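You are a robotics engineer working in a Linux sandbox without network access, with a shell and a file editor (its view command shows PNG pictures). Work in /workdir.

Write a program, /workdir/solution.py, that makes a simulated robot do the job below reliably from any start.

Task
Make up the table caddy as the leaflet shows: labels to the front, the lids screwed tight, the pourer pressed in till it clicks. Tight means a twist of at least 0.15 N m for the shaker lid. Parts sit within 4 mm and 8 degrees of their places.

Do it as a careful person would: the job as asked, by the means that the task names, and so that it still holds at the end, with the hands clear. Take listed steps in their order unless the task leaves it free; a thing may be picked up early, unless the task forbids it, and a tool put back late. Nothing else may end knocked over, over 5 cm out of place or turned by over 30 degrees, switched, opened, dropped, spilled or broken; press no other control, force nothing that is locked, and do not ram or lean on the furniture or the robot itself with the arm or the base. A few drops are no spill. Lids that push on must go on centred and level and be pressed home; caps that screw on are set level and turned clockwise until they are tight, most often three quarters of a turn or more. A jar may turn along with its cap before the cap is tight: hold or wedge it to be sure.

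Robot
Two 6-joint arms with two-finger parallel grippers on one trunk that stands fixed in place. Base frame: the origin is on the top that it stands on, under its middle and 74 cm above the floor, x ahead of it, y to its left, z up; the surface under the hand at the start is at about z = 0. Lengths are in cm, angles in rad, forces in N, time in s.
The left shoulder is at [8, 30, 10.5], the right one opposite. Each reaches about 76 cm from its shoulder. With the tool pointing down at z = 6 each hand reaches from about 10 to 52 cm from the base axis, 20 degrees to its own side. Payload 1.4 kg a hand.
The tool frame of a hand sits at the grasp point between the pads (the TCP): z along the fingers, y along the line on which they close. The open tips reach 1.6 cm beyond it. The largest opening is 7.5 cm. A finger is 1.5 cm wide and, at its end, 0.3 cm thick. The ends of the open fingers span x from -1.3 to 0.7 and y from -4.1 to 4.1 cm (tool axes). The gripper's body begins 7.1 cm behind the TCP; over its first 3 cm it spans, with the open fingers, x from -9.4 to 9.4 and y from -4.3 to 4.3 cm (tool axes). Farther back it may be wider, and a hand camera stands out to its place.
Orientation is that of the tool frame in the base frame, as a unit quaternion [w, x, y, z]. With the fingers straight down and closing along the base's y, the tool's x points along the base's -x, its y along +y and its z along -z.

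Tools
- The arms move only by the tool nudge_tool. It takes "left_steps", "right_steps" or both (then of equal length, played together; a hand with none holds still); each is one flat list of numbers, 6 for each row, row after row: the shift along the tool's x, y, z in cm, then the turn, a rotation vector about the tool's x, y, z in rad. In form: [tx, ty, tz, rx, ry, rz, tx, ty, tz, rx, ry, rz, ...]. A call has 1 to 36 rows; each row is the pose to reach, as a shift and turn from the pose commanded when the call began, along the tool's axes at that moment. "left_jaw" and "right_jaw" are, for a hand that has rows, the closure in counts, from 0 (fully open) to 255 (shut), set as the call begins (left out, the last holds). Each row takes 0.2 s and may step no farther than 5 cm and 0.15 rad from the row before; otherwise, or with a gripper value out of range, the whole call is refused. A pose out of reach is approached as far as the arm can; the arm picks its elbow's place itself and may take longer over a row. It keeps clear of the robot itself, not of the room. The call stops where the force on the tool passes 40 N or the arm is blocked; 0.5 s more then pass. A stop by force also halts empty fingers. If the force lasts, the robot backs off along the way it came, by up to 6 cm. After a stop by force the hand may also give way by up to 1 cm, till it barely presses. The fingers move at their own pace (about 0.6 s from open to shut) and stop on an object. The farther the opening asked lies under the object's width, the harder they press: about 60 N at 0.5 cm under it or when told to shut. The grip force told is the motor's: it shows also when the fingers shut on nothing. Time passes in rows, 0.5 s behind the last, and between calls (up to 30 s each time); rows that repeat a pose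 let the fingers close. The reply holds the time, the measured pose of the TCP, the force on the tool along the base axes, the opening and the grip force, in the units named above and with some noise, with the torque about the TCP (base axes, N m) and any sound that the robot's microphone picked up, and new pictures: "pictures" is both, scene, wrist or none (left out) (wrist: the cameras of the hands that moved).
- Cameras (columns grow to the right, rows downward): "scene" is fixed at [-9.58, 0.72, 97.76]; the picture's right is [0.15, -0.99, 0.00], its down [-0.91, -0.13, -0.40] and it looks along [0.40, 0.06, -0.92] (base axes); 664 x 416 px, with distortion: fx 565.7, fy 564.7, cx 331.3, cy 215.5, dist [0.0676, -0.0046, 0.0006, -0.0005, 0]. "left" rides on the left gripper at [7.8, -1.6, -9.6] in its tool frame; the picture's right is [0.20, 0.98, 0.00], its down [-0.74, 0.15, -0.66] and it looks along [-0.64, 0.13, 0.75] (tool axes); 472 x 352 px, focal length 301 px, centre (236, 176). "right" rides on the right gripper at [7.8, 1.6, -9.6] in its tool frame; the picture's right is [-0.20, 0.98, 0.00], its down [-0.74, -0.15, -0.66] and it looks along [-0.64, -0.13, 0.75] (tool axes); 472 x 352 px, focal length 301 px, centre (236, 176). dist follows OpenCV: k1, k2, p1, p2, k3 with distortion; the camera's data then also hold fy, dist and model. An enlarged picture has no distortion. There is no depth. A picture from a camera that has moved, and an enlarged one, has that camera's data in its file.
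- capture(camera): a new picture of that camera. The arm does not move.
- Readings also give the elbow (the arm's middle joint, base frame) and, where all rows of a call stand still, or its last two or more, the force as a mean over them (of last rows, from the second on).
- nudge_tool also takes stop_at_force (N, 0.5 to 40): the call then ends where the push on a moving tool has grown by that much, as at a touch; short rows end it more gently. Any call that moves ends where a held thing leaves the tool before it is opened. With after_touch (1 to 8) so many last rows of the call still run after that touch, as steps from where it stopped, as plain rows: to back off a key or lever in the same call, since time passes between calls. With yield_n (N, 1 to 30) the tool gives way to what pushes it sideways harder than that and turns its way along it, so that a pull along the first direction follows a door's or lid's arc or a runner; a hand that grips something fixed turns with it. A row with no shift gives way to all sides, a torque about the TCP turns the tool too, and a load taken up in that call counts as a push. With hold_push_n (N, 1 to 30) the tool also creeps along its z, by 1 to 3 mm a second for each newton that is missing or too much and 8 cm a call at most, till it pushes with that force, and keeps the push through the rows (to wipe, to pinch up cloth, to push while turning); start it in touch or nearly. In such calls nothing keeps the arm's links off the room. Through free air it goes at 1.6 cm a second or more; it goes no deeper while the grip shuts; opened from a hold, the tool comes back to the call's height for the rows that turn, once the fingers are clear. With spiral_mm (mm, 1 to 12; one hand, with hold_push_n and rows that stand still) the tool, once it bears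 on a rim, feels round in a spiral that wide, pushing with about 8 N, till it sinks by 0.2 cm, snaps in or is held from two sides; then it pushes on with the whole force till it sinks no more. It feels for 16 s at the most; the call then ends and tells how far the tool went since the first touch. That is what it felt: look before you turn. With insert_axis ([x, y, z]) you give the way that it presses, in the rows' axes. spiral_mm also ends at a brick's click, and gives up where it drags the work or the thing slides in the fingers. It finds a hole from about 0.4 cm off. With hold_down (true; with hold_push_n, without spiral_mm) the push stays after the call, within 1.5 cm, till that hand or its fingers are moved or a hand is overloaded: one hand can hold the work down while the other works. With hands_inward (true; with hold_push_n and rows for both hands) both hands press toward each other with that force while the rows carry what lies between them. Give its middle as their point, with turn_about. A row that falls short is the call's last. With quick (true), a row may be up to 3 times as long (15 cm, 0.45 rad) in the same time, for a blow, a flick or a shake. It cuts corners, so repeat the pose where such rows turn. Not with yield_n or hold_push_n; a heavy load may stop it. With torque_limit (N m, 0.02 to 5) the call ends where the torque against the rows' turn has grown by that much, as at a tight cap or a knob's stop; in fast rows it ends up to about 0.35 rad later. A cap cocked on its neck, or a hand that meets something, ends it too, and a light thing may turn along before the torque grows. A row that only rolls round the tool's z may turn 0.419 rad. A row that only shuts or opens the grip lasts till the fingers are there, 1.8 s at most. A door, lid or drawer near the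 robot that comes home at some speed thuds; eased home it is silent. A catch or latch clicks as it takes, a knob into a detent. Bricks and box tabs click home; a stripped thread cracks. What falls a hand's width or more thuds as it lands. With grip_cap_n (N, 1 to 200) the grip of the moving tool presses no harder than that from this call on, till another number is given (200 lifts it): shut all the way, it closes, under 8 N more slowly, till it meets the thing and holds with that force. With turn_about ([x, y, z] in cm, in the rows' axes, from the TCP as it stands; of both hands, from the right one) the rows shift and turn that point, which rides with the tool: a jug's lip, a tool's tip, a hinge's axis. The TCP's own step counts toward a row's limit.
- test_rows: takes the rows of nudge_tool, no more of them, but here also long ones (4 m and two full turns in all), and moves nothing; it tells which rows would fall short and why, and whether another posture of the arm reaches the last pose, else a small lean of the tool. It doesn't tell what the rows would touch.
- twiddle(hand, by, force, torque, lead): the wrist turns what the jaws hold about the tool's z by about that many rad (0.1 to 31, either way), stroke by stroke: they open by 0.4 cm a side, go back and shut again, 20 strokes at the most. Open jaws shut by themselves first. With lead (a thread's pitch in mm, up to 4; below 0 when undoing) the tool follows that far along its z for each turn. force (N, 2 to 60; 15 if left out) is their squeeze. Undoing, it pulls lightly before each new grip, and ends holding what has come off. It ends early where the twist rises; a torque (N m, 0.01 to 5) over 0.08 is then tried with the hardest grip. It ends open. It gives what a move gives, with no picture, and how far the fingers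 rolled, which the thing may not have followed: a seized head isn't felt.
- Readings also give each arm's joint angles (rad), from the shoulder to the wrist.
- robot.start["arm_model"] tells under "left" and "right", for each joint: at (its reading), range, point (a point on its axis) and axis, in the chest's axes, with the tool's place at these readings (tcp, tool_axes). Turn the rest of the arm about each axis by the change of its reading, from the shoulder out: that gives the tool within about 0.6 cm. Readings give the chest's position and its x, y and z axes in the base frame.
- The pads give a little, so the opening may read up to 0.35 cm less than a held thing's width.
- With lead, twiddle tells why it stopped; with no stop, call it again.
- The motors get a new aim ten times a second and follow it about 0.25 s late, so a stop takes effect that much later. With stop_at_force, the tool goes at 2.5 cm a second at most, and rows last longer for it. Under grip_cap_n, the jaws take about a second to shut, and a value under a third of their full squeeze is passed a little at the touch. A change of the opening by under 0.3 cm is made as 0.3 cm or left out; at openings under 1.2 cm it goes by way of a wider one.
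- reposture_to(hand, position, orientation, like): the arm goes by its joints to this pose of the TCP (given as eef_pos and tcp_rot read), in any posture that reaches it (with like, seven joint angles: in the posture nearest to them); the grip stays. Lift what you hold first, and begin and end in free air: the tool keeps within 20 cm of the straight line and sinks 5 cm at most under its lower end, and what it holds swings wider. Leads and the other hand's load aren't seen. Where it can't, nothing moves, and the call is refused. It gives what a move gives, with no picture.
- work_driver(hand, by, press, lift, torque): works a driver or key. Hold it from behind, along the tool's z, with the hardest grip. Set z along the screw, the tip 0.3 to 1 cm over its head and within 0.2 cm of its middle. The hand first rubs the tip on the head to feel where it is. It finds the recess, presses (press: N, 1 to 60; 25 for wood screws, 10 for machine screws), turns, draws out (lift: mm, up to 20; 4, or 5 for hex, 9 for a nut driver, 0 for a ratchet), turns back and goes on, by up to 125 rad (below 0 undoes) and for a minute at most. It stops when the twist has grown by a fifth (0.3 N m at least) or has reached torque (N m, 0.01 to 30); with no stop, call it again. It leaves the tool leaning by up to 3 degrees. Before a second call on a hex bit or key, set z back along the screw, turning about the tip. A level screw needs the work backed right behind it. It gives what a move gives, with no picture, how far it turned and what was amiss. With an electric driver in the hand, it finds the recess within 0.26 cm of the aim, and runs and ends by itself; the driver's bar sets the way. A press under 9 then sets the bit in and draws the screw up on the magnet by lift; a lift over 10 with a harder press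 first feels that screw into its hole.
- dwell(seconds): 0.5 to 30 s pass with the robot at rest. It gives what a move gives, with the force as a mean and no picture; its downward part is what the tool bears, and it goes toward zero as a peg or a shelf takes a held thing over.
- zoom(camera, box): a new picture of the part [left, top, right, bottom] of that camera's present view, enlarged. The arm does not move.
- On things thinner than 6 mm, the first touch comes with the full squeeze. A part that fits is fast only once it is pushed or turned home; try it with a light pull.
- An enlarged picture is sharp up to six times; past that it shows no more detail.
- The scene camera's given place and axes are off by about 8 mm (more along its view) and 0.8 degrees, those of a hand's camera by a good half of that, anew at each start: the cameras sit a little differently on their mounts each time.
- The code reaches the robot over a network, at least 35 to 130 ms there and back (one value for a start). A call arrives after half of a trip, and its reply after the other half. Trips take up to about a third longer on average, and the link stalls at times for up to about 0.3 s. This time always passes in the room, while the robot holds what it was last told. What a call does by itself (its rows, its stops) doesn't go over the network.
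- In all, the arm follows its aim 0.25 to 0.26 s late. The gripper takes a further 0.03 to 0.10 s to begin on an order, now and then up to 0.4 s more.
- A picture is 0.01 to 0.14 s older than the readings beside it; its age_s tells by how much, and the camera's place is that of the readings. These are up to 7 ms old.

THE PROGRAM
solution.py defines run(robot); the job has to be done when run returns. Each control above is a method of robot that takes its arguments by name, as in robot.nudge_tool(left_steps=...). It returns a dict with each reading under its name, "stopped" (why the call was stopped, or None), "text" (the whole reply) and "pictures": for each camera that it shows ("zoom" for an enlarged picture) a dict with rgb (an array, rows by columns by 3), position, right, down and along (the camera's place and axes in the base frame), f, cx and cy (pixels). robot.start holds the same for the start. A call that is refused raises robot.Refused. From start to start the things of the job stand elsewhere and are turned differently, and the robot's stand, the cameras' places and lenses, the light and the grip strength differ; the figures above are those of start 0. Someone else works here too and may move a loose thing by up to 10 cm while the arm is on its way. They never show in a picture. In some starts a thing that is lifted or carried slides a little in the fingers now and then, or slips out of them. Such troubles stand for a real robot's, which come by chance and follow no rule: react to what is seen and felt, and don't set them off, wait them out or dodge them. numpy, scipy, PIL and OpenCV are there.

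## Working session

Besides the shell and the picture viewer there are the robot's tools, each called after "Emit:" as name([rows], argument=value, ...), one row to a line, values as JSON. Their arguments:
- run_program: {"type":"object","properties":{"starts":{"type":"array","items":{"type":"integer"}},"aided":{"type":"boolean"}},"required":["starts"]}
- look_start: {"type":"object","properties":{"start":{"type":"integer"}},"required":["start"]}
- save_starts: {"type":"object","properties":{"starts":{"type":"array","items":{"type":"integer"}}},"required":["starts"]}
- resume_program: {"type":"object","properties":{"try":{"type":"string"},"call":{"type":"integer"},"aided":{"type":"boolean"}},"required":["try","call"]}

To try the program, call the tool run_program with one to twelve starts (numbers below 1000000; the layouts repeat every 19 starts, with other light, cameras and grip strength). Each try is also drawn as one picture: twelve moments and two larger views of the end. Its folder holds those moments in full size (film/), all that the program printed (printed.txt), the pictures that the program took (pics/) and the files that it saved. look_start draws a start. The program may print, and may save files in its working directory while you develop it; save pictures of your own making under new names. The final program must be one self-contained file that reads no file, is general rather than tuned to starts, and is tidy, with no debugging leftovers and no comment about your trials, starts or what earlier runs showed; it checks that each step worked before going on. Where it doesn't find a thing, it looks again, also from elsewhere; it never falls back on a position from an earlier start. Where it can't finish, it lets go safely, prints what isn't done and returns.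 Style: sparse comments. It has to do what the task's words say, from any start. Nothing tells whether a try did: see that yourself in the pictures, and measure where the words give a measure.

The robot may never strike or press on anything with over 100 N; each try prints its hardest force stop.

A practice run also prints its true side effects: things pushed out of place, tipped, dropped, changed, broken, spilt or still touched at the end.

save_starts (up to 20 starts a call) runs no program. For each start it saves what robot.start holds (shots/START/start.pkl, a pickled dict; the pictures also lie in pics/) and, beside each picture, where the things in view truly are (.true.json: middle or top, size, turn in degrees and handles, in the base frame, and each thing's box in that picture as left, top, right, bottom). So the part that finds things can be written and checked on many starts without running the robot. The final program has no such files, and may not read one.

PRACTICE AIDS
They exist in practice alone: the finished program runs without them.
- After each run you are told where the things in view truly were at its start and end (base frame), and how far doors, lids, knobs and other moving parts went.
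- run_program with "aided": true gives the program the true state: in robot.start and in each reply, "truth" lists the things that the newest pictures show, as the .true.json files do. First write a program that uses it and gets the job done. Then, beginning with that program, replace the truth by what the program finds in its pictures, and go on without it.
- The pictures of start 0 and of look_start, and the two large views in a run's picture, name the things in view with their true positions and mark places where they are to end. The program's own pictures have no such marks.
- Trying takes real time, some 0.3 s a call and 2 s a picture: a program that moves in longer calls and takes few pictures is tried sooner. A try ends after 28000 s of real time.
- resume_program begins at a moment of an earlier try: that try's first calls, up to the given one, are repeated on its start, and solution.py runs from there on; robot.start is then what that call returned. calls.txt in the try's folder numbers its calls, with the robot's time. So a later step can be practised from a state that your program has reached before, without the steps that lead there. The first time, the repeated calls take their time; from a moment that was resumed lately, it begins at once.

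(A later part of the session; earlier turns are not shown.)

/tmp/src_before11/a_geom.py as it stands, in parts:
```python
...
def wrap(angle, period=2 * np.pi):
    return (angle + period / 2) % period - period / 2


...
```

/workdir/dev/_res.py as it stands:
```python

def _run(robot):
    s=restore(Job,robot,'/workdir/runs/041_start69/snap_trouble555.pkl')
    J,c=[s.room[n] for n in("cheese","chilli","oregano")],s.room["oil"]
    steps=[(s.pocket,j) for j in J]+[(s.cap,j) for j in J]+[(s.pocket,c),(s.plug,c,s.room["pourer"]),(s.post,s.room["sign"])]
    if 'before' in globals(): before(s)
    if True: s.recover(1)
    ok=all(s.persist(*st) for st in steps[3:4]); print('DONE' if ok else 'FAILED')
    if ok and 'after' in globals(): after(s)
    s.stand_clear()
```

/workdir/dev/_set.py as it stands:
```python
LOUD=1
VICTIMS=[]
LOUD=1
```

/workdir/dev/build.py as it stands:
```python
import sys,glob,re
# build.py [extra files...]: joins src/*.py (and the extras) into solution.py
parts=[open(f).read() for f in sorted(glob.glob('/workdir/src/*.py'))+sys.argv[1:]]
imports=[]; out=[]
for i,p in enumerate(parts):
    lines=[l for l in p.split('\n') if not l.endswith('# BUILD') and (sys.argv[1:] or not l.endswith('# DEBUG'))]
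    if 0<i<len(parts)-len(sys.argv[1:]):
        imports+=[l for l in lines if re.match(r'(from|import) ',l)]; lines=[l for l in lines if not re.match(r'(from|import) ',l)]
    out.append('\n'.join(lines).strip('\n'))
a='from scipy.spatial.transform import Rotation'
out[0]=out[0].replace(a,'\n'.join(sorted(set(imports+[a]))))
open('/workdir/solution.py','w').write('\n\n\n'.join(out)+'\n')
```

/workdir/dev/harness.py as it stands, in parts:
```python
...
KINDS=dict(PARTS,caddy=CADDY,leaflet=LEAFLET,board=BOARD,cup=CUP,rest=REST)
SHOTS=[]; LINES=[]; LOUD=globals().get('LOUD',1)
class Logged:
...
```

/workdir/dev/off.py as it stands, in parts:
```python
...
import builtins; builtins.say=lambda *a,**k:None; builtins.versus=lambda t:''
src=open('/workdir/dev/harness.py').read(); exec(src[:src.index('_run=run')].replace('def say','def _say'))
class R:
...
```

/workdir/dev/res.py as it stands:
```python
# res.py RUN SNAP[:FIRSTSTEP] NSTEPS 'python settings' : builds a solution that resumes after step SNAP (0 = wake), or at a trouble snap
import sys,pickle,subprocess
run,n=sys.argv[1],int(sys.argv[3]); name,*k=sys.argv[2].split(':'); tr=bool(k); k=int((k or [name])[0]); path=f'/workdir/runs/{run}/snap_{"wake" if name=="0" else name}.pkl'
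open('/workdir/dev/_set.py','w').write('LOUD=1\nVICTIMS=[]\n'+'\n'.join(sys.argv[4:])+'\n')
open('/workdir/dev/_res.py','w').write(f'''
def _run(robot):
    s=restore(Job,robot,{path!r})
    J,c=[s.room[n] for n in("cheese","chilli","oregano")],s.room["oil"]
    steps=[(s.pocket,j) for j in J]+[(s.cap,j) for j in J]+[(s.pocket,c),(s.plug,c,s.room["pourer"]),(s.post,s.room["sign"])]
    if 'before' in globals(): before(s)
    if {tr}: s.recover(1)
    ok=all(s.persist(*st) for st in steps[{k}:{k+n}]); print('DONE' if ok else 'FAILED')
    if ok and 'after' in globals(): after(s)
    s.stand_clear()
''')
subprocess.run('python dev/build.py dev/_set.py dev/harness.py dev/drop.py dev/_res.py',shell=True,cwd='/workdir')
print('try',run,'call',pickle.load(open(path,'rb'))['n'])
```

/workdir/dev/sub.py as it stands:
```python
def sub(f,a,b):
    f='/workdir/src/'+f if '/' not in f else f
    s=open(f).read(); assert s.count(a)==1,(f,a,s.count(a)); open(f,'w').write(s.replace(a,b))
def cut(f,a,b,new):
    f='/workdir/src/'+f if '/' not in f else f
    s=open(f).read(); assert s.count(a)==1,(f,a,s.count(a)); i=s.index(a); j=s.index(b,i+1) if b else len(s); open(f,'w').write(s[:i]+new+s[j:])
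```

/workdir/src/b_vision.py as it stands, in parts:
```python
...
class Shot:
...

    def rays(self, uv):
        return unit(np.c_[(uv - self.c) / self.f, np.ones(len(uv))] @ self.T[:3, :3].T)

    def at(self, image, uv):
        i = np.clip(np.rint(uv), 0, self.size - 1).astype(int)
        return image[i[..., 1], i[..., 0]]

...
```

Emit:
resume_program(try="041_start69", call=554, aided=true)

```text
start 69: the program ran to its end; ended at 1763 s after 164 calls; force stops 0; side effects: none; picture: runs/042_start69/film.png
truly, at the start (base frame, cm): cheese shaker middle [56.3, 39.5, 2.3], turned -92.0 degrees; chilli shaker middle [41.8, 34.1, 4.9], turned -47.0 degrees; oregano shaker middle [45.3, -22.2, 4.9], turned 85.0 degrees; oil cruet middle [56.8, -31.0, 3.0], turned -90.0 degrees; table number sign middle [35.7, -24.0, 8.4], turned -93.0 degrees; shaker lid middle [30.7, 26.8, 1.7], turned -90.0 degrees; shaker lid middle [30.7, 35.2, 1.7], turned -90.0 degrees; shaker lid middle [29.2, -20.9, 1.7], turned -99.0 degrees; oil pourer middle [28.5, -28.1, 4.1], turned -93.0 degrees; white parts board middle [36.7, 31.0, 0.4], turned -90.0 degrees; sign rest middle [35.7, -24.0, 2.6], turned -93.0 degrees; grey parts board middle [36.2, -24.0, 1.1], turned -93.0 degrees; napkin middle [36.2, -52.1, 1.6], its own corners [[40.2, -55.3, 0.1], [35.0, -61.2, 1.6], [25.8, -49.1, 0.1], [46.0, -39.5, 0.1]], 34% lying open; table caddy middle [37.7, 3.0, 2.5], turned -90.0 degrees; caddy leaflet middle [61.5, 5.8, 13.3], turned -90.0 degrees
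truly, at the end (base frame, cm): cheese shaker middle [36.3, 14.6, 5.1], turned -90.0 degrees; chilli shaker middle [36.3, 6.9, 5.1], turned -90.0 degrees; oregano shaker middle [36.4, -0.9, 5.1], turned -90.0 degrees; oil cruet middle [56.8, -31.0, 3.0], turned -90.0 degrees; table number sign middle [35.7, -24.0, 8.4], turned -93.0 degrees; shaker lid middle [36.3, 14.6, 8.9], turned -159.0 degrees; shaker lid middle [30.8, 35.4, 1.7], turned -89.0 degrees; shaker lid middle [29.2, -20.9, 1.7], turned -99.0 degrees; oil pourer middle [28.5, -28.1, 4.1], turned -93.0 degrees; napkin middle [36.2, -52.1, 1.6], its own corners [[40.2, -55.3, 0.1], [35.0, -61.2, 1.6], [25.8, -49.1, 0.1], [46.0, -39.5, 0.1]], 34% lying open; white parts board middle [36.9, 31.3, 0.4], turned -89.0 degrees; sign rest middle [35.7, -24.0, 2.6], turned -93.0 degrees; grey parts board middle [36.2, -24.0, 1.1], turned -93.0 degrees
12  truly [('er lid', [38.8, 20.7, 2.5], 91), ('er lid', [30.7, 35.2, 1.7], 0), ('er lid', [29.2, -20.9, 1.7], 0)] lid d[ 0.11 -0.04 -0.35] t90/91 y0
19  push left [36.13 20.73  2.9 ] [ 0.  0. -1.] [8. 0. 0.]
31  leg lid d[-0.14  0.11 -0.23] t120/120 y0 left tilt 120 w4.4 cost 24.8 [21.45 13.8   2.16]
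58  leg lid d[ 0.09  0.1  -0.04] t90/90 y0 right tilt 45 w4.4 cost 12.9 [19.12 -8.18  0.56]
88  leg lid d[0.05 0.13 0.  ] t0/0 y0 left tilt 0 w4.4 cost 3.9 final
162  capped 12.8 lid d[ 0.02  0.04 -0.21] t1/0 y0 BAD cheese d[0.18 0.44 0.  ] t0/0 y-0 faced [ 0.11 -0.19  6.68]
DONE
calls 165 cpu 165 MB 491
```

```bash
cd /workdir && python dev/res.py 041_start67 trouble456:5 1 LOUD=1
```

```text
try 041_start67 call 455
```

Emit:
resume_program(try="041_start67", call=455, aided=true)

```text
start 67: the program ran to its end; ended at 1647 s after 189 calls; force stops 0; side effects: none; picture: runs/043_start67/film.png
truly, at the start (base frame, cm): cheese shaker middle [37.8, 25.3, 4.9], turned 87.0 degrees; chilli shaker middle [42.2, 46.1, 2.3], turned 29.0 degrees; oregano shaker middle [45.7, -24.4, 4.9], turned 177.0 degrees; oil cruet middle [38.7, -32.4, 7.1], turned 136.0 degrees; table number sign middle [32.9, -24.8, 8.4], turned -85.0 degrees; shaker lid middle [29.0, 24.4, 1.7], turned -173.0 degrees; shaker lid middle [31.0, 31.2, 1.7], turned 14.0 degrees; oil pourer middle [26.4, -30.0, 4.1], turned -85.0 degrees; white parts board middle [36.7, 31.0, 0.4], turned -90.0 degrees; sign rest middle [32.9, -24.8, 2.6], turned -85.0 degrees; grey parts board middle [33.4, -24.8, 1.1], turned -85.0 degrees; table caddy middle [37.7, 3.0, 2.5], turned -90.0 degrees; caddy leaflet middle [62.0, 8.7, 13.3], turned -89.0 degrees; napkin middle [36.2, -52.1, 1.6], its own corners [[40.2, -55.3, 0.1], [35.0, -61.2, 1.6], [25.8, -49.1, 0.1], [46.0, -39.5, 0.1]], 34% lying open
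truly, at the end (base frame, cm): cheese shaker middle [36.2, 14.8, 5.1], turned -91.0 degrees; chilli shaker middle [36.2, 6.8, 5.1], turned -89.0 degrees; oregano shaker middle [36.4, -1.0, 5.1], turned -91.0 degrees; oil cruet middle [38.7, -32.4, 7.1], turned 136.0 degrees; table number sign middle [32.9, -24.8, 8.4], turned -85.0 degrees; shaker lid middle [36.2, 14.8, 8.9], turned -44.0 degrees; shaker lid middle [36.2, 6.8, 8.9], turned 134.0 degrees; shaker lid middle [36.4, -1.0, 8.9], turned -92.0 degrees; oil pourer middle [26.4, -30.0, 4.1], turned -85.0 degrees; napkin middle [36.2, -52.1, 1.6], its own corners [[40.2, -55.3, 0.1], [35.0, -61.2, 1.6], [25.8, -49.1, 0.1], [46.0, -39.5, 0.1]], 34% lying open; sign rest middle [32.9, -24.8, 2.6], turned -85.0 degrees; white parts board middle [36.7, 31.0, 0.4], turned -90.0 degrees; grey parts board middle [33.4, -24.8, 1.1], turned -85.0 degrees
17  truly [('er lid', [36.2, 14.7, 8.9], 0), ('er lid', [36.2, 6.8, 8.9], 0), ('er lid', [30.3, -13.5, 0.9], 180)] lid d[ 0.02 -0.07  0.  ] t180/180 y0
26  leg lid d[ 0.04 -0.01  0.  ] t180/180 y0 right tilt 150 w4.4 cost 45.8 [24.    1.96  1.8 ]
51  leg lid d[ 0.01 -0.14  0.  ] t180/180 y0 left tilt 135 w4.4 cost 30.7 [24.16  7.85  2.16]
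79  leg lid d[ 0.04 -0.29 -0.04] t90/90 y0 right tilt 45 w4.4 cost 14.3 [23.82 -7.89  0.56]
106  leg lid d[-0.05 -0.01  0.  ] t0/0 y0 right tilt -15 w4.4 cost 6.0 final
187  capped 13.0 lid d[ 0.12  0.05 -0.14] t1/0 y0 oregano d[0.15 0.25 0.  ] t0/0 y1 faced [-0.06  0.01  6.89]
DONE
calls 190 cpu 129 MB 494
```

```bash
cd /workdir && cat src/a_geom.py src/f_calib.py
```

```text
"""Makes up the table caddy with two arms, guided by their hand cameras. Lengths in cm, angles in rad."""
import contextlib
import copy
import itertools
from dataclasses import dataclass, field
from functools import partial

import cv2
import numpy as np
from scipy.spatial.transform import Rotation

UP = np.array([0.0, 0.0, 1.0])
norm = np.linalg.norm


class Trouble(Exception):
    """A step did not work; it may be tried afresh."""


# ---------------------------------------------------------------- poses

def pose(R=None, p=(0.0, 0.0, 0.0)):
    R, p = np.eye(3) if R is None else np.asarray(R), np.asarray(p, float)
    T = np.zeros(np.broadcast_shapes(R.shape[:-2], p.shape[:-1]) + (4, 4))
    T[..., :3, :3], T[..., :3, 3], T[..., 3, 3] = R, p, 1.0
    return T


def shift(p):
    return pose(None, p)


def inv(T):
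    Rt = np.swapaxes(T[..., :3, :3], -1, -2)
    return pose(Rt, -(Rt @ T[..., :3, 3:])[..., 0])


def rot(axis, angle):
    angle = np.asarray(angle, float)
    R = np.zeros(angle.shape + (3, 3))
    j, k = (axis + 1) % 3, (axis + 2) % 3
    R[..., axis, axis] = 1.0
    R[..., j, j] = R[..., k, k] = np.cos(angle)
    R[..., k, j], R[..., j, k] = np.sin(angle), -np.sin(angle)
    return R


def spin(axis, angle):
    return pose(rot(axis, angle))


def twist(x):
    """Pose from a shift and a rotation vector."""
    x = np.asarray(x, float)
    R = Rotation.from_rotvec(x[..., 3:].reshape(-1, 3)).as_matrix()
    return pose(R.reshape(x.shape[:-1] + (3, 3)), x[..., :3])


def untwist(T):
    w = Rotation.from_matrix(T[..., :3, :3].reshape(-1, 3, 3)).as_rotvec()
    return np.concatenate([T[..., :3, 3], w.reshape(T.shape[:-2] + (3,))], -1)


def adjoint(T):
    """Carries a small shift and turn from the frame T into the frame that T is given in."""
    R = T[:3, :3]
    return np.block([[R, np.cross(T[:3, 3], R.T).T], [np.zeros((3, 3)), R]])


def apply(T, P):
    """Points P (n, 3) or (3,) carried by one pose or by a stack of poses."""
    P = np.asarray(P, float)
    if P.ndim == 1:
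        return T[..., :3, :3] @ P + T[..., :3, 3]
    return P @ np.swapaxes(T[..., :3, :3], -1, -2) + T[..., None, :3, 3]


def unit(v):
    return v / (norm(v, axis=-1, keepdims=True) + 1e-12)


def apart(A, B):
    """Distance and angle between two poses."""
    x = untwist(inv(A) @ B)
    return norm(x[..., :3], axis=-1), norm(x[..., 3:], axis=-1)


def between(A, B, fractions):
    return A @ twist(np.outer(fractions, untwist(inv(A) @ B)))


def grid(*axes):
    return np.array(list(itertools.product(*axes)), float)


def wrap(angle, period=2 * np.pi):
    return (angle + period / 2) % period - period / 2


# ---------------------------------------------------------------- kinematics

SIDES = {"left": 1.0, "right": -1.0}
AXES = (2, 1, 1, 1, 0, 2)
LINKS = np.array([[0, 0, 0], [2, 0, 10.5], [0, 0, 26.4], [24.5, 0, 6], [0, 0, -7.4], [0, 0, 0]], float)
FLANGE = pose(np.diag([-1.0, 1.0, -1.0]), (-4.4, 0.0, -16.63))
LOWER = np.array([-2.2, -1.45, -1.15, -3.05, -1.45, -2.03])
UPPER = np.array([2.2, 2.0, 1.42, -0.05, 1.45, 2.03])


def forward(q):
    """Tool pose, joint points and joint axes in the frame of the arm's foot."""
    R = np.broadcast_to(np.eye(3), q.shape[:-1] + (3, 3))
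    p, points, axes = np.zeros(q.shape[:-1] + (3,)), [], []
    for i in range(6):
        p = p + R @ LINKS[i]
        points.append(p)
        axes.append(R[..., AXES[i]])
        R = R @ rot(AXES[i], q[..., i])
    return pose(R, p) @ FLANGE, np.stack(points, -2), np.stack(axes, -2)


def backward(T):
    """Elbow-up joint angles for a tool pose; NaN where it is out of reach."""
    W = T @ inv(FLANGE)
    p = W[..., :3, 3]
    turn = np.arctan2(p[..., 1], p[..., 0])
    N = rot(2, -turn) @ W[..., :3, :3]
    pitch = np.arctan2(N[..., 0, 2], N[..., 2, 2])
    r = np.hypot(p[..., 0], p[..., 1]) - LINKS[4, 2] * np.sin(pitch) - LINKS[1, 0]
    z = p[..., 2] - LINKS[4, 2] * np.cos(pitch) - LINKS[1, 2]
    upper, fore = norm(LINKS[2]), norm(LINKS[3])
    with np.errstate(invalid="ignore"):
        bend = np.arccos((r * r + z * z - upper ** 2 - fore ** 2) / (2 * upper * fore))
    shoulder = np.arctan2(r, z) - np.arctan2(fore * np.sin(bend), upper + fore * np.cos(bend))
    elbow = bend - np.arctan2(LINKS[3, 0], LINKS[3, 2])
    return np.stack([turn, shoulder, elbow, pitch - shoulder - elbow,
                     -np.arcsin(np.clip(N[..., 1, 2], -1, 1)), np.arctan2(N[..., 1, 0], N[..., 1, 1])], -1)


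def gravity_torques(q):
    T, p, axes = forward(q)
    centres = np.stack([p[..., 1, :], (p[..., 1, :] + p[..., 2, :]) / 2, (p[..., 2, :] + p[..., 3, :]) / 2,
                        p[..., 4, :], p[..., 5, :], apply(T, (-4.0, 0.0, -10.0))], -2)
    weight = 0.0981 * np.array([0.2, 1.47, 1.0, 0.47, 0.4, 0.9])[:, None]
    beyond = np.cumsum((weight * centres)[..., ::-1, :], -2)[..., ::-1, :] - np.cumsum(weight[::-1], 0)[::-1] * p
    return (np.cross(beyond, -UP) * axes).sum(-1)


def room_to_limits(q):
    return np.nan_to_num(np.minimum(q - LOWER, UPPER - q).min(-1), nan=-1.0)


def hand_spheres(side, opening):
    """Spheres (x, y, z, radius) that fill the fingers, the gripper's body and the camera, in the tool frame."""
    profile = [(1.45, -0.8, 0.3), (0.7, -1.5, 0.4), (0.0, -2.1, 0.5), (-1.0, -3.0, 0.7), (-2.0, -4.0, 1.0),
               (-3.0, -5.1, 1.35), (-4.0, -6.3, 1.7), (-5.0, -8.0, 2.15), (-6.3, -10.3, 2.7)]
    out = []
    for z, back, thick in profile:
        r = thick / 2
        for x in np.linspace(back + r, 0.75 - r, int((0.75 - back) / (0.9 + r)) + 2):
            out += [(x, s * (opening / 2 + r), z, r) for s in (-1, 1)]
    out += [(x, y, -7.9, 1.35) for x in (-8.9, -6.7, -4.4, -2.3, -0.5) for y in (-3.4, -1.1, 1.1, 3.4)]
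    out += [(-4.4, 0, -11, 3.3), (-4.4, 0, -14, 3.3), (-8.4, 0, -10.3, 1.8), (8.5, -1.7 * side, -10.5, 2.2)]
    out += [(x, -0.17 * (x + 1.5) * side, -11.8 + 0.1 * x, 0.9) for x in (0.0, 1.7, 3.4, 5.1)]
    return np.array(out)
from e_arm import *  # BUILD


# ---------------------------------------------------------------- calibration on the caddy

def screen_off(shot, things):
    shot.screens = [(thing, thing.T, faces) for thing in things for faces in thing.kind.shape.bodies]
    return shot


def find_caddy(shot):
    places = grid(np.arange(24, 46, 0.6), np.arange(-22, 27, 0.6), (-0.08, 0, 0.08))
    poses = pose(rot(2, places[:, 2]), places * (1, 1, 0))
    score = sum(edge_scores(CADDY.shape, part, shot, 4, 200)[0] for part in (poses, shift((0, 0, 2)) @ poses))
    fits = [lock_on_caddy(shot, poses[i], 0.06) for i in distinct(places, score, 2.5, 5)]
    return max(fits, key=lambda fit: fit.score * fit.support)


def lock_on_caddy(shot, T, reach):
    starts = sweep(CADDY.shape, T, shot, reach) if reach else [T]
    fits = [fit_edges(CADDY.shape, start, [shot], stiffness(2, 2, 2, 0.1, 0.1, 0.1)) for start in starts]
    return max(fits, key=lambda fit: fit.score * fit.support)


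class Calibration:
    """Finds the caddy's place and both arms' errors from how the caddy appears in their pictures."""

    def __init__(self, arms, caddy):
        self.arms, self.caddy, self.sightings = arms, caddy, {arm: [] for arm in arms}
        self.place = np.r_[caddy.T[:2, 3], 0.0]

    def add(self, shot, fit):
        if fit.amount < 60 or fit.support < 0.6:
            return False
        doubt = np.linalg.inv(fit.info + 1e-3 * np.eye(6)) + np.linalg.inv(stiffness(0.03, 0.03, 0.03, 1e-3, 4e-3, 1e-3))
        self.sightings[shot.arm].append((shot.q, shot.way, inv(shot.T) @ fit.T, np.linalg.cholesky(np.linalg.inv(doubt)).T))
        return True

    def misses(self, arm, X):
        q, way, seen, weight = (np.array(part) for part in zip(*self.sightings[arm]))
        caddy, errors = pose(rot(2, X[:, 2]), X[:, :3] * (1, 1, 0))[:, None], X[:, None, 3:]
        return (weight @ untwist(inv(caddy) @ arm.tool(q, way, errors) @ arm.mount(errors) @ seen)[..., None])[..., 0]

    def update(self):
        n = len(ERROR_MEAN)
        mean, hold = np.r_[self.place, ERROR_MEAN, ERROR_MEAN], 1 / np.r_[5, 5, 0.05, ERROR_SPREAD, ERROR_SPREAD] ** 2
        x = np.concatenate([self.place] + [arm.errors for arm in self.arms])
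        for scale in (100, 30, 10, 5, 5):
            H, g = np.diag(hold), hold * (x - mean)
            for k, arm in enumerate(self.arms):
                if self.sightings[arm]:
                    own = np.r_[0:3, 3 + n * k:3 + n * (k + 1)]
                    r = self.misses(arm, x[own] + 1e-5 * np.eye(n + 4, n + 3, -1))
                    r = (r / np.sqrt(1 + (r[0] ** 2).sum(1, keepdims=True) / scale ** 2)).reshape(n + 4, -1)
                    J = (r[1:] - r[0]) / 1e-5
                    H[np.ix_(own, own)] += J @ J.T
                    g[own] += J @ r[0]
            x = x - np.linalg.solve(H, g)
        self.place, self.caddy.T = x[:3], pose(rot(2, x[2]), (x[0], x[1], 0))
        for arm, errors in zip(self.arms, x[3:].reshape(2, n)):
            arm.errors = errors

    def good(self, arm):
        if not self.sightings[arm]:
            return 0
        return int((norm(self.misses(arm, np.r_[self.place, arm.errors][None])[0], axis=1) < 6).sum())
```

```bash
cd /workdir && cat src/e_arm.py; cat dev/build.py
```

```text
from d_room import *  # BUILD
from scipy.sparse.csgraph import dijkstra


# ---------------------------------------------------------------- the arms

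# What sets an arm apart from its readings: foot, joint zeros, sag per N m, backlash, the camera's seat.
ERROR_MEAN = np.r_[0.2, 0, -0.07, np.zeros(6), 0, 7.5e-4, 7e-4, 0.0044, 0.0124, 0.016,
                   -0.002, -1e-4, 0, -1e-4, -2e-4, -6e-4, np.zeros(6)]
ERROR_SPREAD = np.r_[[0.06] * 3, 0.007, 0.006, 0.007, 0.028, 0.025, 0.048, 1e-5, 3e-4, 6e-4, 0.002, 0.004, 0.008,
                     [5e-4] * 6, 0.25, 0.32, 0.6, 0.006, 0.004, 0.004]
HOME = backward(pose(FLANGE[:3, :3], (33.7, 0, 12)))
COMPLIANCE = np.array([0.0125, 0.0125, 0.0125, 0.1, 0.1, 0.1])  # rad per N m
FULL_OPENING = 7.5


def picture_pose(picture):
    axes = np.c_[picture["right"], picture["down"], picture["along"]]
    return pose(Rotation.from_matrix(axes).as_matrix(), picture["position"])


class Arm:
    """One arm. Joint angles are those that its motors read; poses are where the tool truly is."""

    def __init__(self, robot, side, room):
        self.robot, self.side, self.sign, self.room = robot, side, SIDES[side], room
        self.foot, self.errors = shift((6.0, 30.0 * self.sign, 0.0)), ERROR_MEAN.copy()
        self.way, self.other = np.zeros(6), None
        self.held = self.grip = self.leg = self.clasp = None
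        self.sounds, self.balked = [], []
        self.margin, self.random = 2.5, np.random.default_rng(0)
        self.note(robot.start)
        self.aim = self.read
        self.lens = Shot(robot.start["pictures"][side], None)
        self.seat = inv(self.read) @ picture_pose(robot.start["pictures"][side])
        self.postures, self.cameras = self.stances(), (None, None)

    def note(self, reply):
        self.reply, self.opening = reply, reply[self.side + "_opening"]
        turn = Rotation.from_quat(np.roll(reply[self.side + "_tcp_rot"], -1))
        self.read = pose(turn.as_matrix(), reply[self.side + "_eef_pos"])
        self.q = backward(inv(self.foot) @ self.read)
        self.force, self.torque = reply[self.side + "_force"], reply[self.side + "_wrist_torque"]
        self.sounds.append(str(reply.get("heard")))
        if self.held:
            self.held.T = self.tool() @ self.grip

    def base(self, errors):
        return self.foot @ shift(errors[..., :3] + forward(HOME)[0][:3, 3] - forward(HOME + errors[..., 3:9])[0][..., :3, 3])

    def true_joints(self, q, way, errors):
        return q + errors[..., 3:9] + errors[..., 9:15] * gravity_torques(q) + errors[..., 15:21] * way

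    def tool(self, q=None, way=0.0, errors=None):
        q, way = (self.q, self.way) if q is None else (q, way)
        errors = self.errors if errors is None else errors
        return self.base(errors) @ forward(self.true_joints(q, way, errors))[0]

    def mount(self, errors=None):
        return self.seat @ twist((self.errors if errors is None else errors)[..., 21:])

    def solve(self, T, way=0.0):
        true = q = backward(inv(self.base(self.errors)) @ T)
        for _ in range(2):
            q = q + true - self.true_joints(q, way, self.errors)
        return q

    def droop(self, q):
        """How far the load pulls the soft joints from their aims."""
        if not self.held:
            return 0.0
        T, points, axes = forward(q)
        lever = apply(T @ self.grip, self.held.kind.heart)[..., None, :] - points
        return COMPLIANCE * self.held.kind.weight / 100 * (np.cross(lever, -UP) * axes).sum(-1)

    def leeway(self, q):
        return np.minimum(room_to_limits(q), room_to_limits(q + self.errors[3:9]) + 0.01)

    # ------------------------------------------------------------ room to move

    def spheres(self, Q, opening, load=None):
        T, joints, axes = forward(Q + self.errors[3:9] + self.errors[9:15] * gravity_torques(Q))
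        hand = hand_spheres(self.sign, opening)
        hand = hand if load is None else np.r_[hand, load]
        elbow, wrist, centre = joints[:, 2], joints[:, 3], joints[:, 4]
        links = [elbow + (wrist - elbow) * t for t in (0.25, 0.5, 0.75, 1.0)]
        links += [centre + axes[:, 4] * d for d in (0.0, 3.5, 6.5)] + [(wrist + centre) / 2 + axes[:, 4] * 5]
        P = np.concatenate([apply(T, hand[:, :3]), np.stack(links, 1)], 1)
        return apply(self.base(self.errors), P), np.r_[hand[:, 3], [4.2] * 4, [3.5] * 4]

    def load(self):
        if not self.held:
            return None
        spheres = self.held.spheres()
        return np.c_[apply(self.grip, spheres[:, :3]), spheres[:, 3]]

    def outline(self):
        P, radii = self.spheres(self.q[None], self.opening, self.load())
        return [slab(part.min(0) - 3, part.max(0) + 3) for part in (P[0, :-8], P[0, -8:])]

    def obstacles(self, skip=(), alone=False):
        return self.room.solids((self.held, *skip)) + ([] if alone else self.other.outline())

    def gaps(self, Q, opening=None, skip=(), load=None, alone=False):
        opening, solids = self.opening if opening is None else opening, self.obstacles(skip, alone)
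        parts = np.array_split(Q, len(Q) // 1000 + 1)
        return np.concatenate([clearance(*self.spheres(part, opening, load), solids) for part in parts])

    def trace(self, a, b, step, turn):
        """Joint angles on the straight way from a to b, close enough for the given tool steps."""
        T = self.tool(np.linspace(a, b, 9))
        far, turned = apart(T[:-1], T[1:])
        return np.linspace(a, b, int(8 * max(far.max() / step, turned.max() / turn)) + 2)

    def retreat(self, q, way, distances):
        """Postures that take the tool away from that of q, leaning it outward as far as the wrist needs."""
        T, across = forward(q)[0], rot(2, q[0])
        leans = across @ rot(1, -np.arange(0, 1.2, 0.02)) @ across.T
        Q = backward(pose(leans @ T[:3, :3], T[:3, 3] + np.outer(distances, way)[:, None]))
        good = self.leeway(Q) > 0
        return Q[np.arange(len(Q)), good.argmax(1)][good.any(1)]

    def route(self, goal):
        """Corners of a free way to the goal. A load is kept low and level."""
        ends, load, solids = np.array([self.q, goal]), self.load(), self.obstacles()
        tools, slack = self.tool(ends), np.minimum(self.gaps(ends, load=load) - 0.15, self.margin)
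        ups = (tools @ self.grip)[:, :3, 2] if self.held else None

        def free(Q):
            T = self.tool(Q)
            need = [s + growth * np.maximum(norm(T[:, :3, 3] - end[:3, 3], axis=1) - 1, 0) for s, end in zip(slack, tools)]
            ok = clearance(*self.spheres(Q, self.opening, load), solids) >= np.minimum(np.min(need, 0), self.margin)
            return ok & ((T @ self.grip)[:, 2, 2] > ups[:, 2].min() - 0.25) if self.held else ok

        for growth, spread, count in ((0.25, 1, 160), (0.2, 1, 30), (0.1, 1, 70), (0.1, 3, 160), (0.03, 2, 40), (0, 2, 100)):
            if free(self.trace(self.q, goal, 1.2, 0.1)).all():
                return [goal]
            seeds = np.concatenate([self.retreat(q, way, (2, 4, 7, 11, 16, 22))
                                    for q, T in zip(ends, tools) for way in (UP, -T[:3, 2])])
            (a, b), (t, scale) = self.random.choice(np.r_[ends, seeds], (2, 1500)), self.random.random((2, 1500, 1))
            Q = a + t * (b - a) + self.random.normal(size=(1500, 6)) * scale * spread * (0.3, 0.25, 0.2, 0.3, 0.2, 0.4)
            Q[:, 3] = np.minimum(Q[:, 3], UPPER[3] - 0.06)
            Q = np.r_[seeds, Q[self.leeway(Q) > 0][:700]]
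            Q = np.r_[ends, Q[free(Q)][:count]]
            T = self.tool(Q)
            cost = norm(T[:, None, :3, 3] - T[:, :3, 3], axis=2) + 8 * norm(Q[:, None] - Q, axis=2) + 4
            if self.held:
                cost *= 1 + np.maximum(T[:, None, 2, 3], T[:, 2, 3]) / 12
            checked = set()
            while len(checked) < 250:
                length, before = dijkstra(cost, indices=1, return_predecessors=True)
                if np.isinf(length[0]):
                    break
                way = [0]
                while way[-1] != 1:
                    way.append(before[way[-1]])
                for i, j in zip(way, way[1:]):
                    if (i, j) not in checked:
                        checked.add((i, j))
                        if not free(self.trace(Q[i], Q[j], 1.2, 0.1)).all():
                            cost[i, j] = cost[j, i] = np.inf
                            break
                else:
                    return list(Q[way[1:]])
        return None

    # ------------------------------------------------------------ moving

    def send(self, aims, jaw=None, **options):
        """Plays one call's rows and keeps track of the pose that is commanded after it."""
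        rows = {self.side + "_steps": untwist(inv(self.aim) @ np.array(aims)).ravel().tolist()}
        if jaw is not None:
            rows[self.side + "_jaw"] = int(np.clip(round(255 * (1 - jaw / FULL_OPENING)), 0, 255))
        before = self.q
        self.note(self.robot.nudge_tool(**rows, **options))
        self.way = np.clip(self.way + (self.q - before) / 0.004, -1, 1)
        far, turned = apart(self.read, aims[-1])
        short = any(key.startswith(self.side + " hand out of reach") for key in self.reply)
        stopped = self.reply["stopped"] or ("out of reach" if short else None)
        self.aim = self.read if stopped else aims[-1]
        return stopped or ("blocked" if far > 4 or turned > 0.25 else None)

    def anchor(self):
        """Commands the aim outright, since rows only ever add to the last command."""
        turn = np.roll(Rotation.from_matrix(self.aim[:3, :3]).as_quat(), 1)
        with contextlib.suppress(self.robot.Refused):
            self.note(self.robot.reposture_to(hand=self.side, position=self.aim[:3, 3].tolist(), orientation=turn.tolist(),
                                              like=self.reply[self.side + "_joint angles"]))

    def play(self, Q, **options):
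        """Runs through joint angles, a row each; tells why it stopped early, if it did."""
        if not np.isfinite(Q).all():
            raise Trouble(f"out of the {self.side} arm's reach")
        aims = self.foot @ forward(Q - self.droop(Q))[0]
        for part in np.array_split(aims, (len(aims) + 35) // 36):
            stopped = self.send(part, **options)
            if stopped:
                return stopped
        return None

    def balk(self, T, why):
        """Gives the trouble to raise, and notes the tool pose that didn't work out, so that others are preferred."""
        if not (self.held and self.emptied()):
            self.balked.append(T)
        return Trouble(why)

    def aimed(self):
        q = backward(inv(self.foot) @ self.aim)
        return q + self.droop(q)

    def travel(self, goal):
        if not np.isfinite(goal).all():
            raise Trouble(f"out of the {self.side} arm's reach")
        corners = self.route(goal)
        if corners is None:
            raise self.balk(self.tool(goal), f"no free way for the {self.side} arm")
        step, turn = (2.0, 0.09) if self.held else (3.5, 0.13)
        corners = [self.aimed()] + corners
        Q = np.concatenate([self.trace(a, b, step, turn)[1:] for a, b in zip(corners, corners[1:])])
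        Q = np.r_[[corners[0]] * 2, Q, [goal] * 2]
        stopped = self.play((Q[:-2] + Q[1:-1] + Q[2:]) / 3)
        self.way = np.where(np.abs(goal - corners[-2]) > 0.01, np.sign(goal - corners[-2]), self.way)
        if stopped:
            raise self.balk(self.tool(goal), f"the {self.side} arm was stopped on its way: {stopped}")
        far, turned = apart(self.tool(), self.tool(goal))
        if far > 0.85 or turned > (0.06 if self.held else 0.035):
            say(" lag", self.q - goal, far, turned)  # DEBUG
            self.anchor()

    def line(self, A, B, step=1.0, turn=0.08):
        far, turned = apart(A, B)
        t = np.linspace(0, 1, int(max(far / step, turned / turn)) + 2)[1:]
        T = between(A, B, t)
        T[:, :3, 3] = A[:3, 3] + np.outer(t, B[:3, 3] - A[:3, 3])
        return self.solve(T)

    def glide(self, T, step=1.0, **options):
        """Moves the tool straight to a pose."""
        Q = self.line(self.tool(self.aimed()), T, step)
        if not (room_to_limits(Q) > -0.04).all():
            raise Trouble(f"out of the {self.side} arm's reach")
        return self.play(np.r_[Q, Q[-1:]], **options)

    def settle(self, T, near=0.05, tries=10, strain=0.03):
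        """Creeps through the joints' friction till the tool is at T; gives how far off it ends."""
        plain = self.solve(T)
        for _ in range(tries):
            far, turned = apart(self.tool(), T)
            if far < near and turned < near / 8:
                break
            miss = self.solve(T, self.way) - self.q
            turning_back = (miss * self.way < 0) & (np.abs(miss) > 0.0008)
            step = miss + 0.002 * np.sign(miss) * turning_back
            if self.play(self.trace(self.aimed(), plain + np.clip(self.aimed() + step - plain, -strain, strain), 1.0, 0.1)):
                break
        return apart(self.tool(), T)[0]

    def relax(self):
        self.play(self.trace(self.aimed(), self.q, 1.0, 0.1))

    def jaws(self, opening):
        self.send([self.aim] * 4, opening)

    def emptied(self):
        return self.opening < min(0.5 * self.clasp, 0.2)

    def withdraw(self, distance):
        """Draws the hand back along its fingers, as far as it can go."""
        T = self.tool(self.aimed())
        Q = self.line(T, T @ shift(-distance * UP), 0.7)
        Q = Q[np.cumprod(room_to_limits(Q) > -0.02) > 0]
        if len(Q):
            self.play(np.r_[Q, Q[-1:]])

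    def rise(self, height=26.0):
        Q = np.r_[[self.aimed()], self.retreat(self.aimed(), UP, np.arange(1.5, height - self.aim[2, 3], 1.5))]
        if len(Q) > 1:
            self.play(np.concatenate([self.trace(a, b, 2.0, 0.1)[1:] for a, b in zip(Q, Q[1:])]))

    def park(self):
        rests = np.array([[turn * self.sign, -0.55, 0.05, -0.25, 0.0, 0.0] for turn in (0.9, 0.6, 0.3, 0.0)])
        if np.abs(self.q - rests).max(1).min() > 0.05:
            self.travel(rests[np.argmax(self.gaps(rests) > 2.5)])

    # ------------------------------------------------------------ seeing

    def blinds(self):
        """Convex pieces of the hand, in its camera's frame."""
        return [apply(inv(self.mount()), piece) for piece in finger_corners(self.opening)]

    def look(self, around=None):
        """A picture from the hand camera, enlarged round the given points."""
        half, centre = self.lens.size / 2, None
        if around is not None:
            uv = np.clip(self.lens.pixels(apply(inv(self.tool() @ self.mount()), around)), 0, self.lens.size)
            half = half * np.clip(((uv.max(0) - uv.min(0) + 24) / self.lens.size).max(), 0.2, 1)
            centre = np.clip((uv.max(0) + uv.min(0)) / 2, half, self.lens.size - half)
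        if half[0] < 0.45 * self.lens.size[0]:
            box = np.r_[np.ceil(centre - half), np.floor(centre + half)].tolist()
            picture = self.robot.zoom(camera=self.side, box=box)["pictures"]["zoom"]
        else:
            picture = self.robot.capture(camera=self.side)["pictures"][self.side]
        shot = Shot(picture, None)
        shot.arm, shot.way = self, self.way
        shot.q = backward(inv(self.foot) @ picture_pose(picture) @ inv(self.seat))
        shot.T = self.tool(shot.q, shot.way) @ self.mount()
        for piece in self.blinds():
            shot.cover(piece, 0.008 * self.margin ** 2)
        return shot

    def stances(self):
        """Many postures from which the camera looks down on the table."""
        Q = self.random.uniform((-1.7, -0.9, -1.0, -1.9, -1.25, -1.9), (1.7, 1.3, 1.1, -0.12, 1.25, 1.9), (160000, 6))
        T = np.concatenate([self.foot @ forward(part)[0] for part in np.split(Q, 16)])
        x, y, z = T[:, :3, 3].T
        keep = (z > 6) & (z < 38) & (x > 10) & (x < 56) & (y * self.sign > -20) & (T[:, 2, 2] < -0.35)
        return Q[keep & ((T @ self.seat)[:, 2, 2] < -0.25)]

    def sights(self, points):
        """For each stance: the camera's place, and which of the points are in its picture."""
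        if self.cameras[0] is not self.errors:
            self.cameras = self.errors, self.tool(self.postures) @ self.mount()
        self.lens.covered[:] = 0
        for piece in self.blinds():
            self.lens.cover(piece, 0.04)
        self.lens.covered[:8], self.lens.covered[:, :8], self.lens.covered[:, -8:] = 1, 1, 1
        Q = apply(inv(self.cameras[1]), points)
        return self.cameras[1][:, :3, 3], self.lens.open_at(self.lens.pixels(Q)) & (Q[..., 2] > 4)

    def take_stance(self, merit, bonus=None):
        """Goes to the free stance of most merit; bonus(i) may add to that of the best few."""
        merit = merit - 0.04 * norm(self.postures - self.q, axis=1)
        best = np.argsort(-merit)[:1500]
        best = best[self.gaps(self.postures[best], load=self.load()) > self.margin + 0.5]
        if self.held:
            best = best[(self.tool(self.postures[best]) @ self.grip)[:, 2, 2] > min(0.7, self.held.T[2, 2] - 0.2)]
        best = best[:40]
        if bonus:
            best = best[np.argsort([-merit[i] - bonus(i) for i in best])]
        for i in best[:4]:
            if self.route(self.postures[i]):
                self.travel(self.postures[i])
                return i
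        raise Trouble(f"the {self.side} arm finds no place to look from")
import sys,glob,re
# build.py [extra files...]: joins src/*.py (and the extras) into solution.py
parts=[open(f).read() for f in sorted(glob.glob('/workdir/src/*.py'))+sys.argv[1:]]
imports=[]; out=[]
for i,p in enumerate(parts):
    lines=[l for l in p.split('\n') if not l.endswith('# BUILD') and (sys.argv[1:] or not l.endswith('# DEBUG'))]
    if 0<i<len(parts)-len(sys.argv[1:]):
        imports+=[l for l in lines if re.match(r'(from|import) ',l)]; lines=[l for l in lines if not re.match(r'(from|import) ',l)]
    out.append('\n'.join(lines).strip('\n'))
a='from scipy.spatial.transform import Rotation'
out[0]=out[0].replace(a,'\n'.join(sorted(set(imports+[a]))))
open('/workdir/solution.py','w').write('\n\n\n'.join(out)+'\n')
```

```bash
cd /workdir && python - <<'EOF'
import sys; sys.path.insert(0,'/workdir/dev')
from sub import *
cut('a_geom.py','def wrap(','# ---------------------------------------------------------------- kinematics','')
cut('b_vision.py','    def rays(','    def at(','')
sub('/workdir/dev/harness.py','SHOTS=[];','wrap=lambda a,p=2*np.pi:(a+p/2)%p-p/2\nSHOTS=[];')
EOF
python dev/build.py && cat > dev/lint.py <<'EOF'
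import ast,re,collections
s=open('/workdir/solution.py').read(); t=ast.parse(s); words=collections.Counter(re.findall(r'[A-Za-z_]\w*',s))
for n in ast.walk(t):
    if isinstance(n,(ast.FunctionDef,ast.ClassDef)) and words[n.name]<2 and not n.name.startswith('__'): print('unused',n.name)
    if isinstance(n,ast.FunctionDef):
        st={x.id for x in ast.walk(n) if isinstance(x,ast.Name) and isinstance(x.ctx,ast.Store)}|{a.arg for a in n.args.args}
        ld={x.id for x in ast.walk(n) if isinstance(x,ast.Name) and isinstance(x.ctx,ast.Load)}
        for v in st-ld-{'_','self'}: print('unused var',n.name,v)
for n in t.body:
    if isinstance(n,ast.Assign):
        for x in ast.walk(n):
            if isinstance(x,ast.Name) and isinstance(x.ctx,ast.Store) and words[x.id]<2: print('unused',x.id)
A=collections.Counter((x.attr,isinstance(x.ctx,ast.Store)) for x in ast.walk(t) if isinstance(x,ast.Attribute))
print('attrs never read',[a for a,st in A if st and (a,False) not in A])
L=s.split('\n'); print(len(L),'lines; >120:',sum(len(l)>120 for l in L),'max',max(map(len,L)))
EOF
python dev/lint.py; grep -n '.\{121,\}' src/*.py | grep -v DEBUG | cut -c1-200
```

```text
unused var outline radii
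unused var wake attempt
attrs never read []
2322 lines; >120: 34 max 136
src/b_vision.py:75:        part.P, part.D, part.N, part.crease, part.weight = (a[keep] for a in (self.P, self.D, self.N, self.crease, self.weight))
src/c_shapes.py:101:    for x0, x1, top in ((-4.9, 4.9, 0.65), (-4.95, POCKET_X - half, 3.0), (POCKET_X + half, 4.9, 2.97), (2.45, 4.95, 4.55)):
src/d_room.py:98:        solids = [s for thing in self.things if thing is not but and thing.kind not in (BOARD, CUP) for s in thing.solids()]
src/d_room.py:114:        return any(other is not thing and other.kind is thing.kind and norm(other.middle - middle) < 1.5 for other in self.things)
src/e_arm.py:49:        return self.foot @ shift(errors[..., :3] + forward(HOME)[0][:3, 3] - forward(HOME + errors[..., 3:9])[0][..., :3, 3])
src/e_arm.py:131:            need = [s + growth * np.maximum(norm(T[:, :3, 3] - end[:3, 3], axis=1) - 1, 0) for s, end in zip(slack, tools)]
src/e_arm.py:135:        for growth, spread, count in ((0.25, 1, 160), (0.2, 1, 30), (0.1, 1, 70), (0.1, 3, 160), (0.03, 2, 40), (0, 2, 100)):
src/e_arm.py:187:            self.note(self.robot.reposture_to(hand=self.side, position=self.aim[:3, 3].tolist(), orientation=turn.tolist(),
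src/e_arm.py:254:            if self.play(self.trace(self.aimed(), plain + np.clip(self.aimed() + step - plain, -strain, strain), 1.0, 0.1)):
src/f_calib.py:35:        doubt = np.linalg.inv(fit.info + 1e-3 * np.eye(6)) + np.linalg.inv(stiffness(0.03, 0.03, 0.03, 1e-3, 4e-3, 1e-3))
src/f_calib.py:36:        self.sightings[shot.arm].append((shot.q, shot.way, inv(shot.T) @ fit.T, np.linalg.cholesky(np.linalg.inv(doubt)).T))
src/g_sight.py:110:    score, amount = np.sum([colour_scores(thing.name, thing.kind, T[None], shot) for T, shot in zip(views, shots)], 0)[:, 0]
src/g_sight.py:192:    necks = [fit_edges(thing.kind.neck, T, [shot], fixed, [max(1, 0.04 * shot.f / norm(shot.eye - T[:3, 3]))], owner=thing)
src/g_sight.py:214:    high = high[((high[:, :2] > area[:2]) & (high[:, :2] < area[2:])).all(1) & (room.gap(high, thing) < heights[-1] + 1)]
src/g_sight.py:216:        points = points[(room.gap(points, thing) > 0.9) & np.all([norm(points - spot, axis=1) > 3 for spot in ruled_out], 0)]
src/g_sight.py:238:    canvas = cv2.putText(np.zeros((120, 600), np.uint8), thing.name.upper(), (20, 90), cv2.FONT_HERSHEY_SIMPLEX, 2.5, 255, 9)
src/g_sight.py:240:    word = cv2.resize(np.float32(canvas[y:y + h, x:x + w]), (round(20 * width), round(20 * height)), interpolation=cv2.INTER_AREA)
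src/h_bench.py:75:            novelty = np.min([norm((arm.postures - q) * (1.5, 1, 1, 1.5, 1.5, 0.6), axis=1) for q in tried or [arm.q]], 0)
src/h_bench.py:112:        grey = min(boards, key=lambda board: votes("bright", self.shots, apply(board.T, grid((-9, 0, 9), (-5, 5), [1])), 2).mean())
src/h_bench.py:126:            fits = search(thing, [screen_off(shot, self.room.things) for shot in self.shots], area, self.room, ruled_out)
src/h_bench.py:139:        """Gives a free arm, brought to see a thing from a new side; unread are normals of faces that are still to be seen."""
src/i_plan.py:21:    A family is (width, drawback, turns about the thing's axis, tilts from above, heights on the axis, depths short of it).
src/i_plan.py:33:                gaps[i, width == w] = clearance(apply(raised(backed(G[width == w], back), 50), hand[:, :3]), hand[:, 3], solids)
src/i_plan.py:66:    return np.where((leeway > 0.02) & (gap > 0.12), 3 * ramp(leeway, 0.25, 0.02) ** 2 + 3 * ramp(gap, 1.3, 0.1) ** 2, np.inf)
src/i_plan.py:87:            cost[p, g] = strain(arm.leeway(Q).min(0), gap) + holds.drawback[g] + np.where(failures > 1, np.inf, 3 * failures)
src/i_plan.py:181:        ray = thing.heart * (1, 1, 0) - np.outer(np.arange(0, 14, 0.2), way) + UP * (max(low, 0) + min(1.3, thing.heart[2] - low))
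src/i_plan.py:189:            cost = strain(leeway, gap) + (ease + 0.15 * norm(moves[:, :3, 3], axis=1))[:, None] + whim * arm.random.random()
src/j_hands.py:114:            if arm.tool()[2, 3] - tool[2, 3] - height + 0.06 * (arm.force[2] + arm.held.kind.weight) > 0.58 or arm.emptied():
src/j_hands.py:182:        fit = track(self.caddy, self.caddy.T, shot, spread(self.caddy, self.caddy.T, self.caddy.T, 0.3, 0.3, 0.15, 0.006, 0.006, 0.015))
src/k_job.py:50:        """Measures a thing that has been put in its place; gives its pose on what is under it, as seen in the same pictures."""
src/k_job.py:133:                stopped = arm.play(arm.solve(raised(part, -sunk - (1.2 if snug else 0.5))), torque_limit=0.6 if snug else 0.15)
src/k_job.py:159:            aim = partial(self.poise, arm, arm.leg.end, goal.hover, lambda shot: raised(self.spot(cruet, shot), POURER_HOME))
src/k_job.py:223:        shot = screen_off(arm.other.look(np.r_[sign.corners, apply(caddy, block((-1, -4, 3), (5, 4, 3)))]), self.room.things)
src/k_job.py:287:        steps += [("cruet in its pocket", self.pocket, cruet), ("pourer pressed in", self.plug, cruet, self.room["pourer"]),
```

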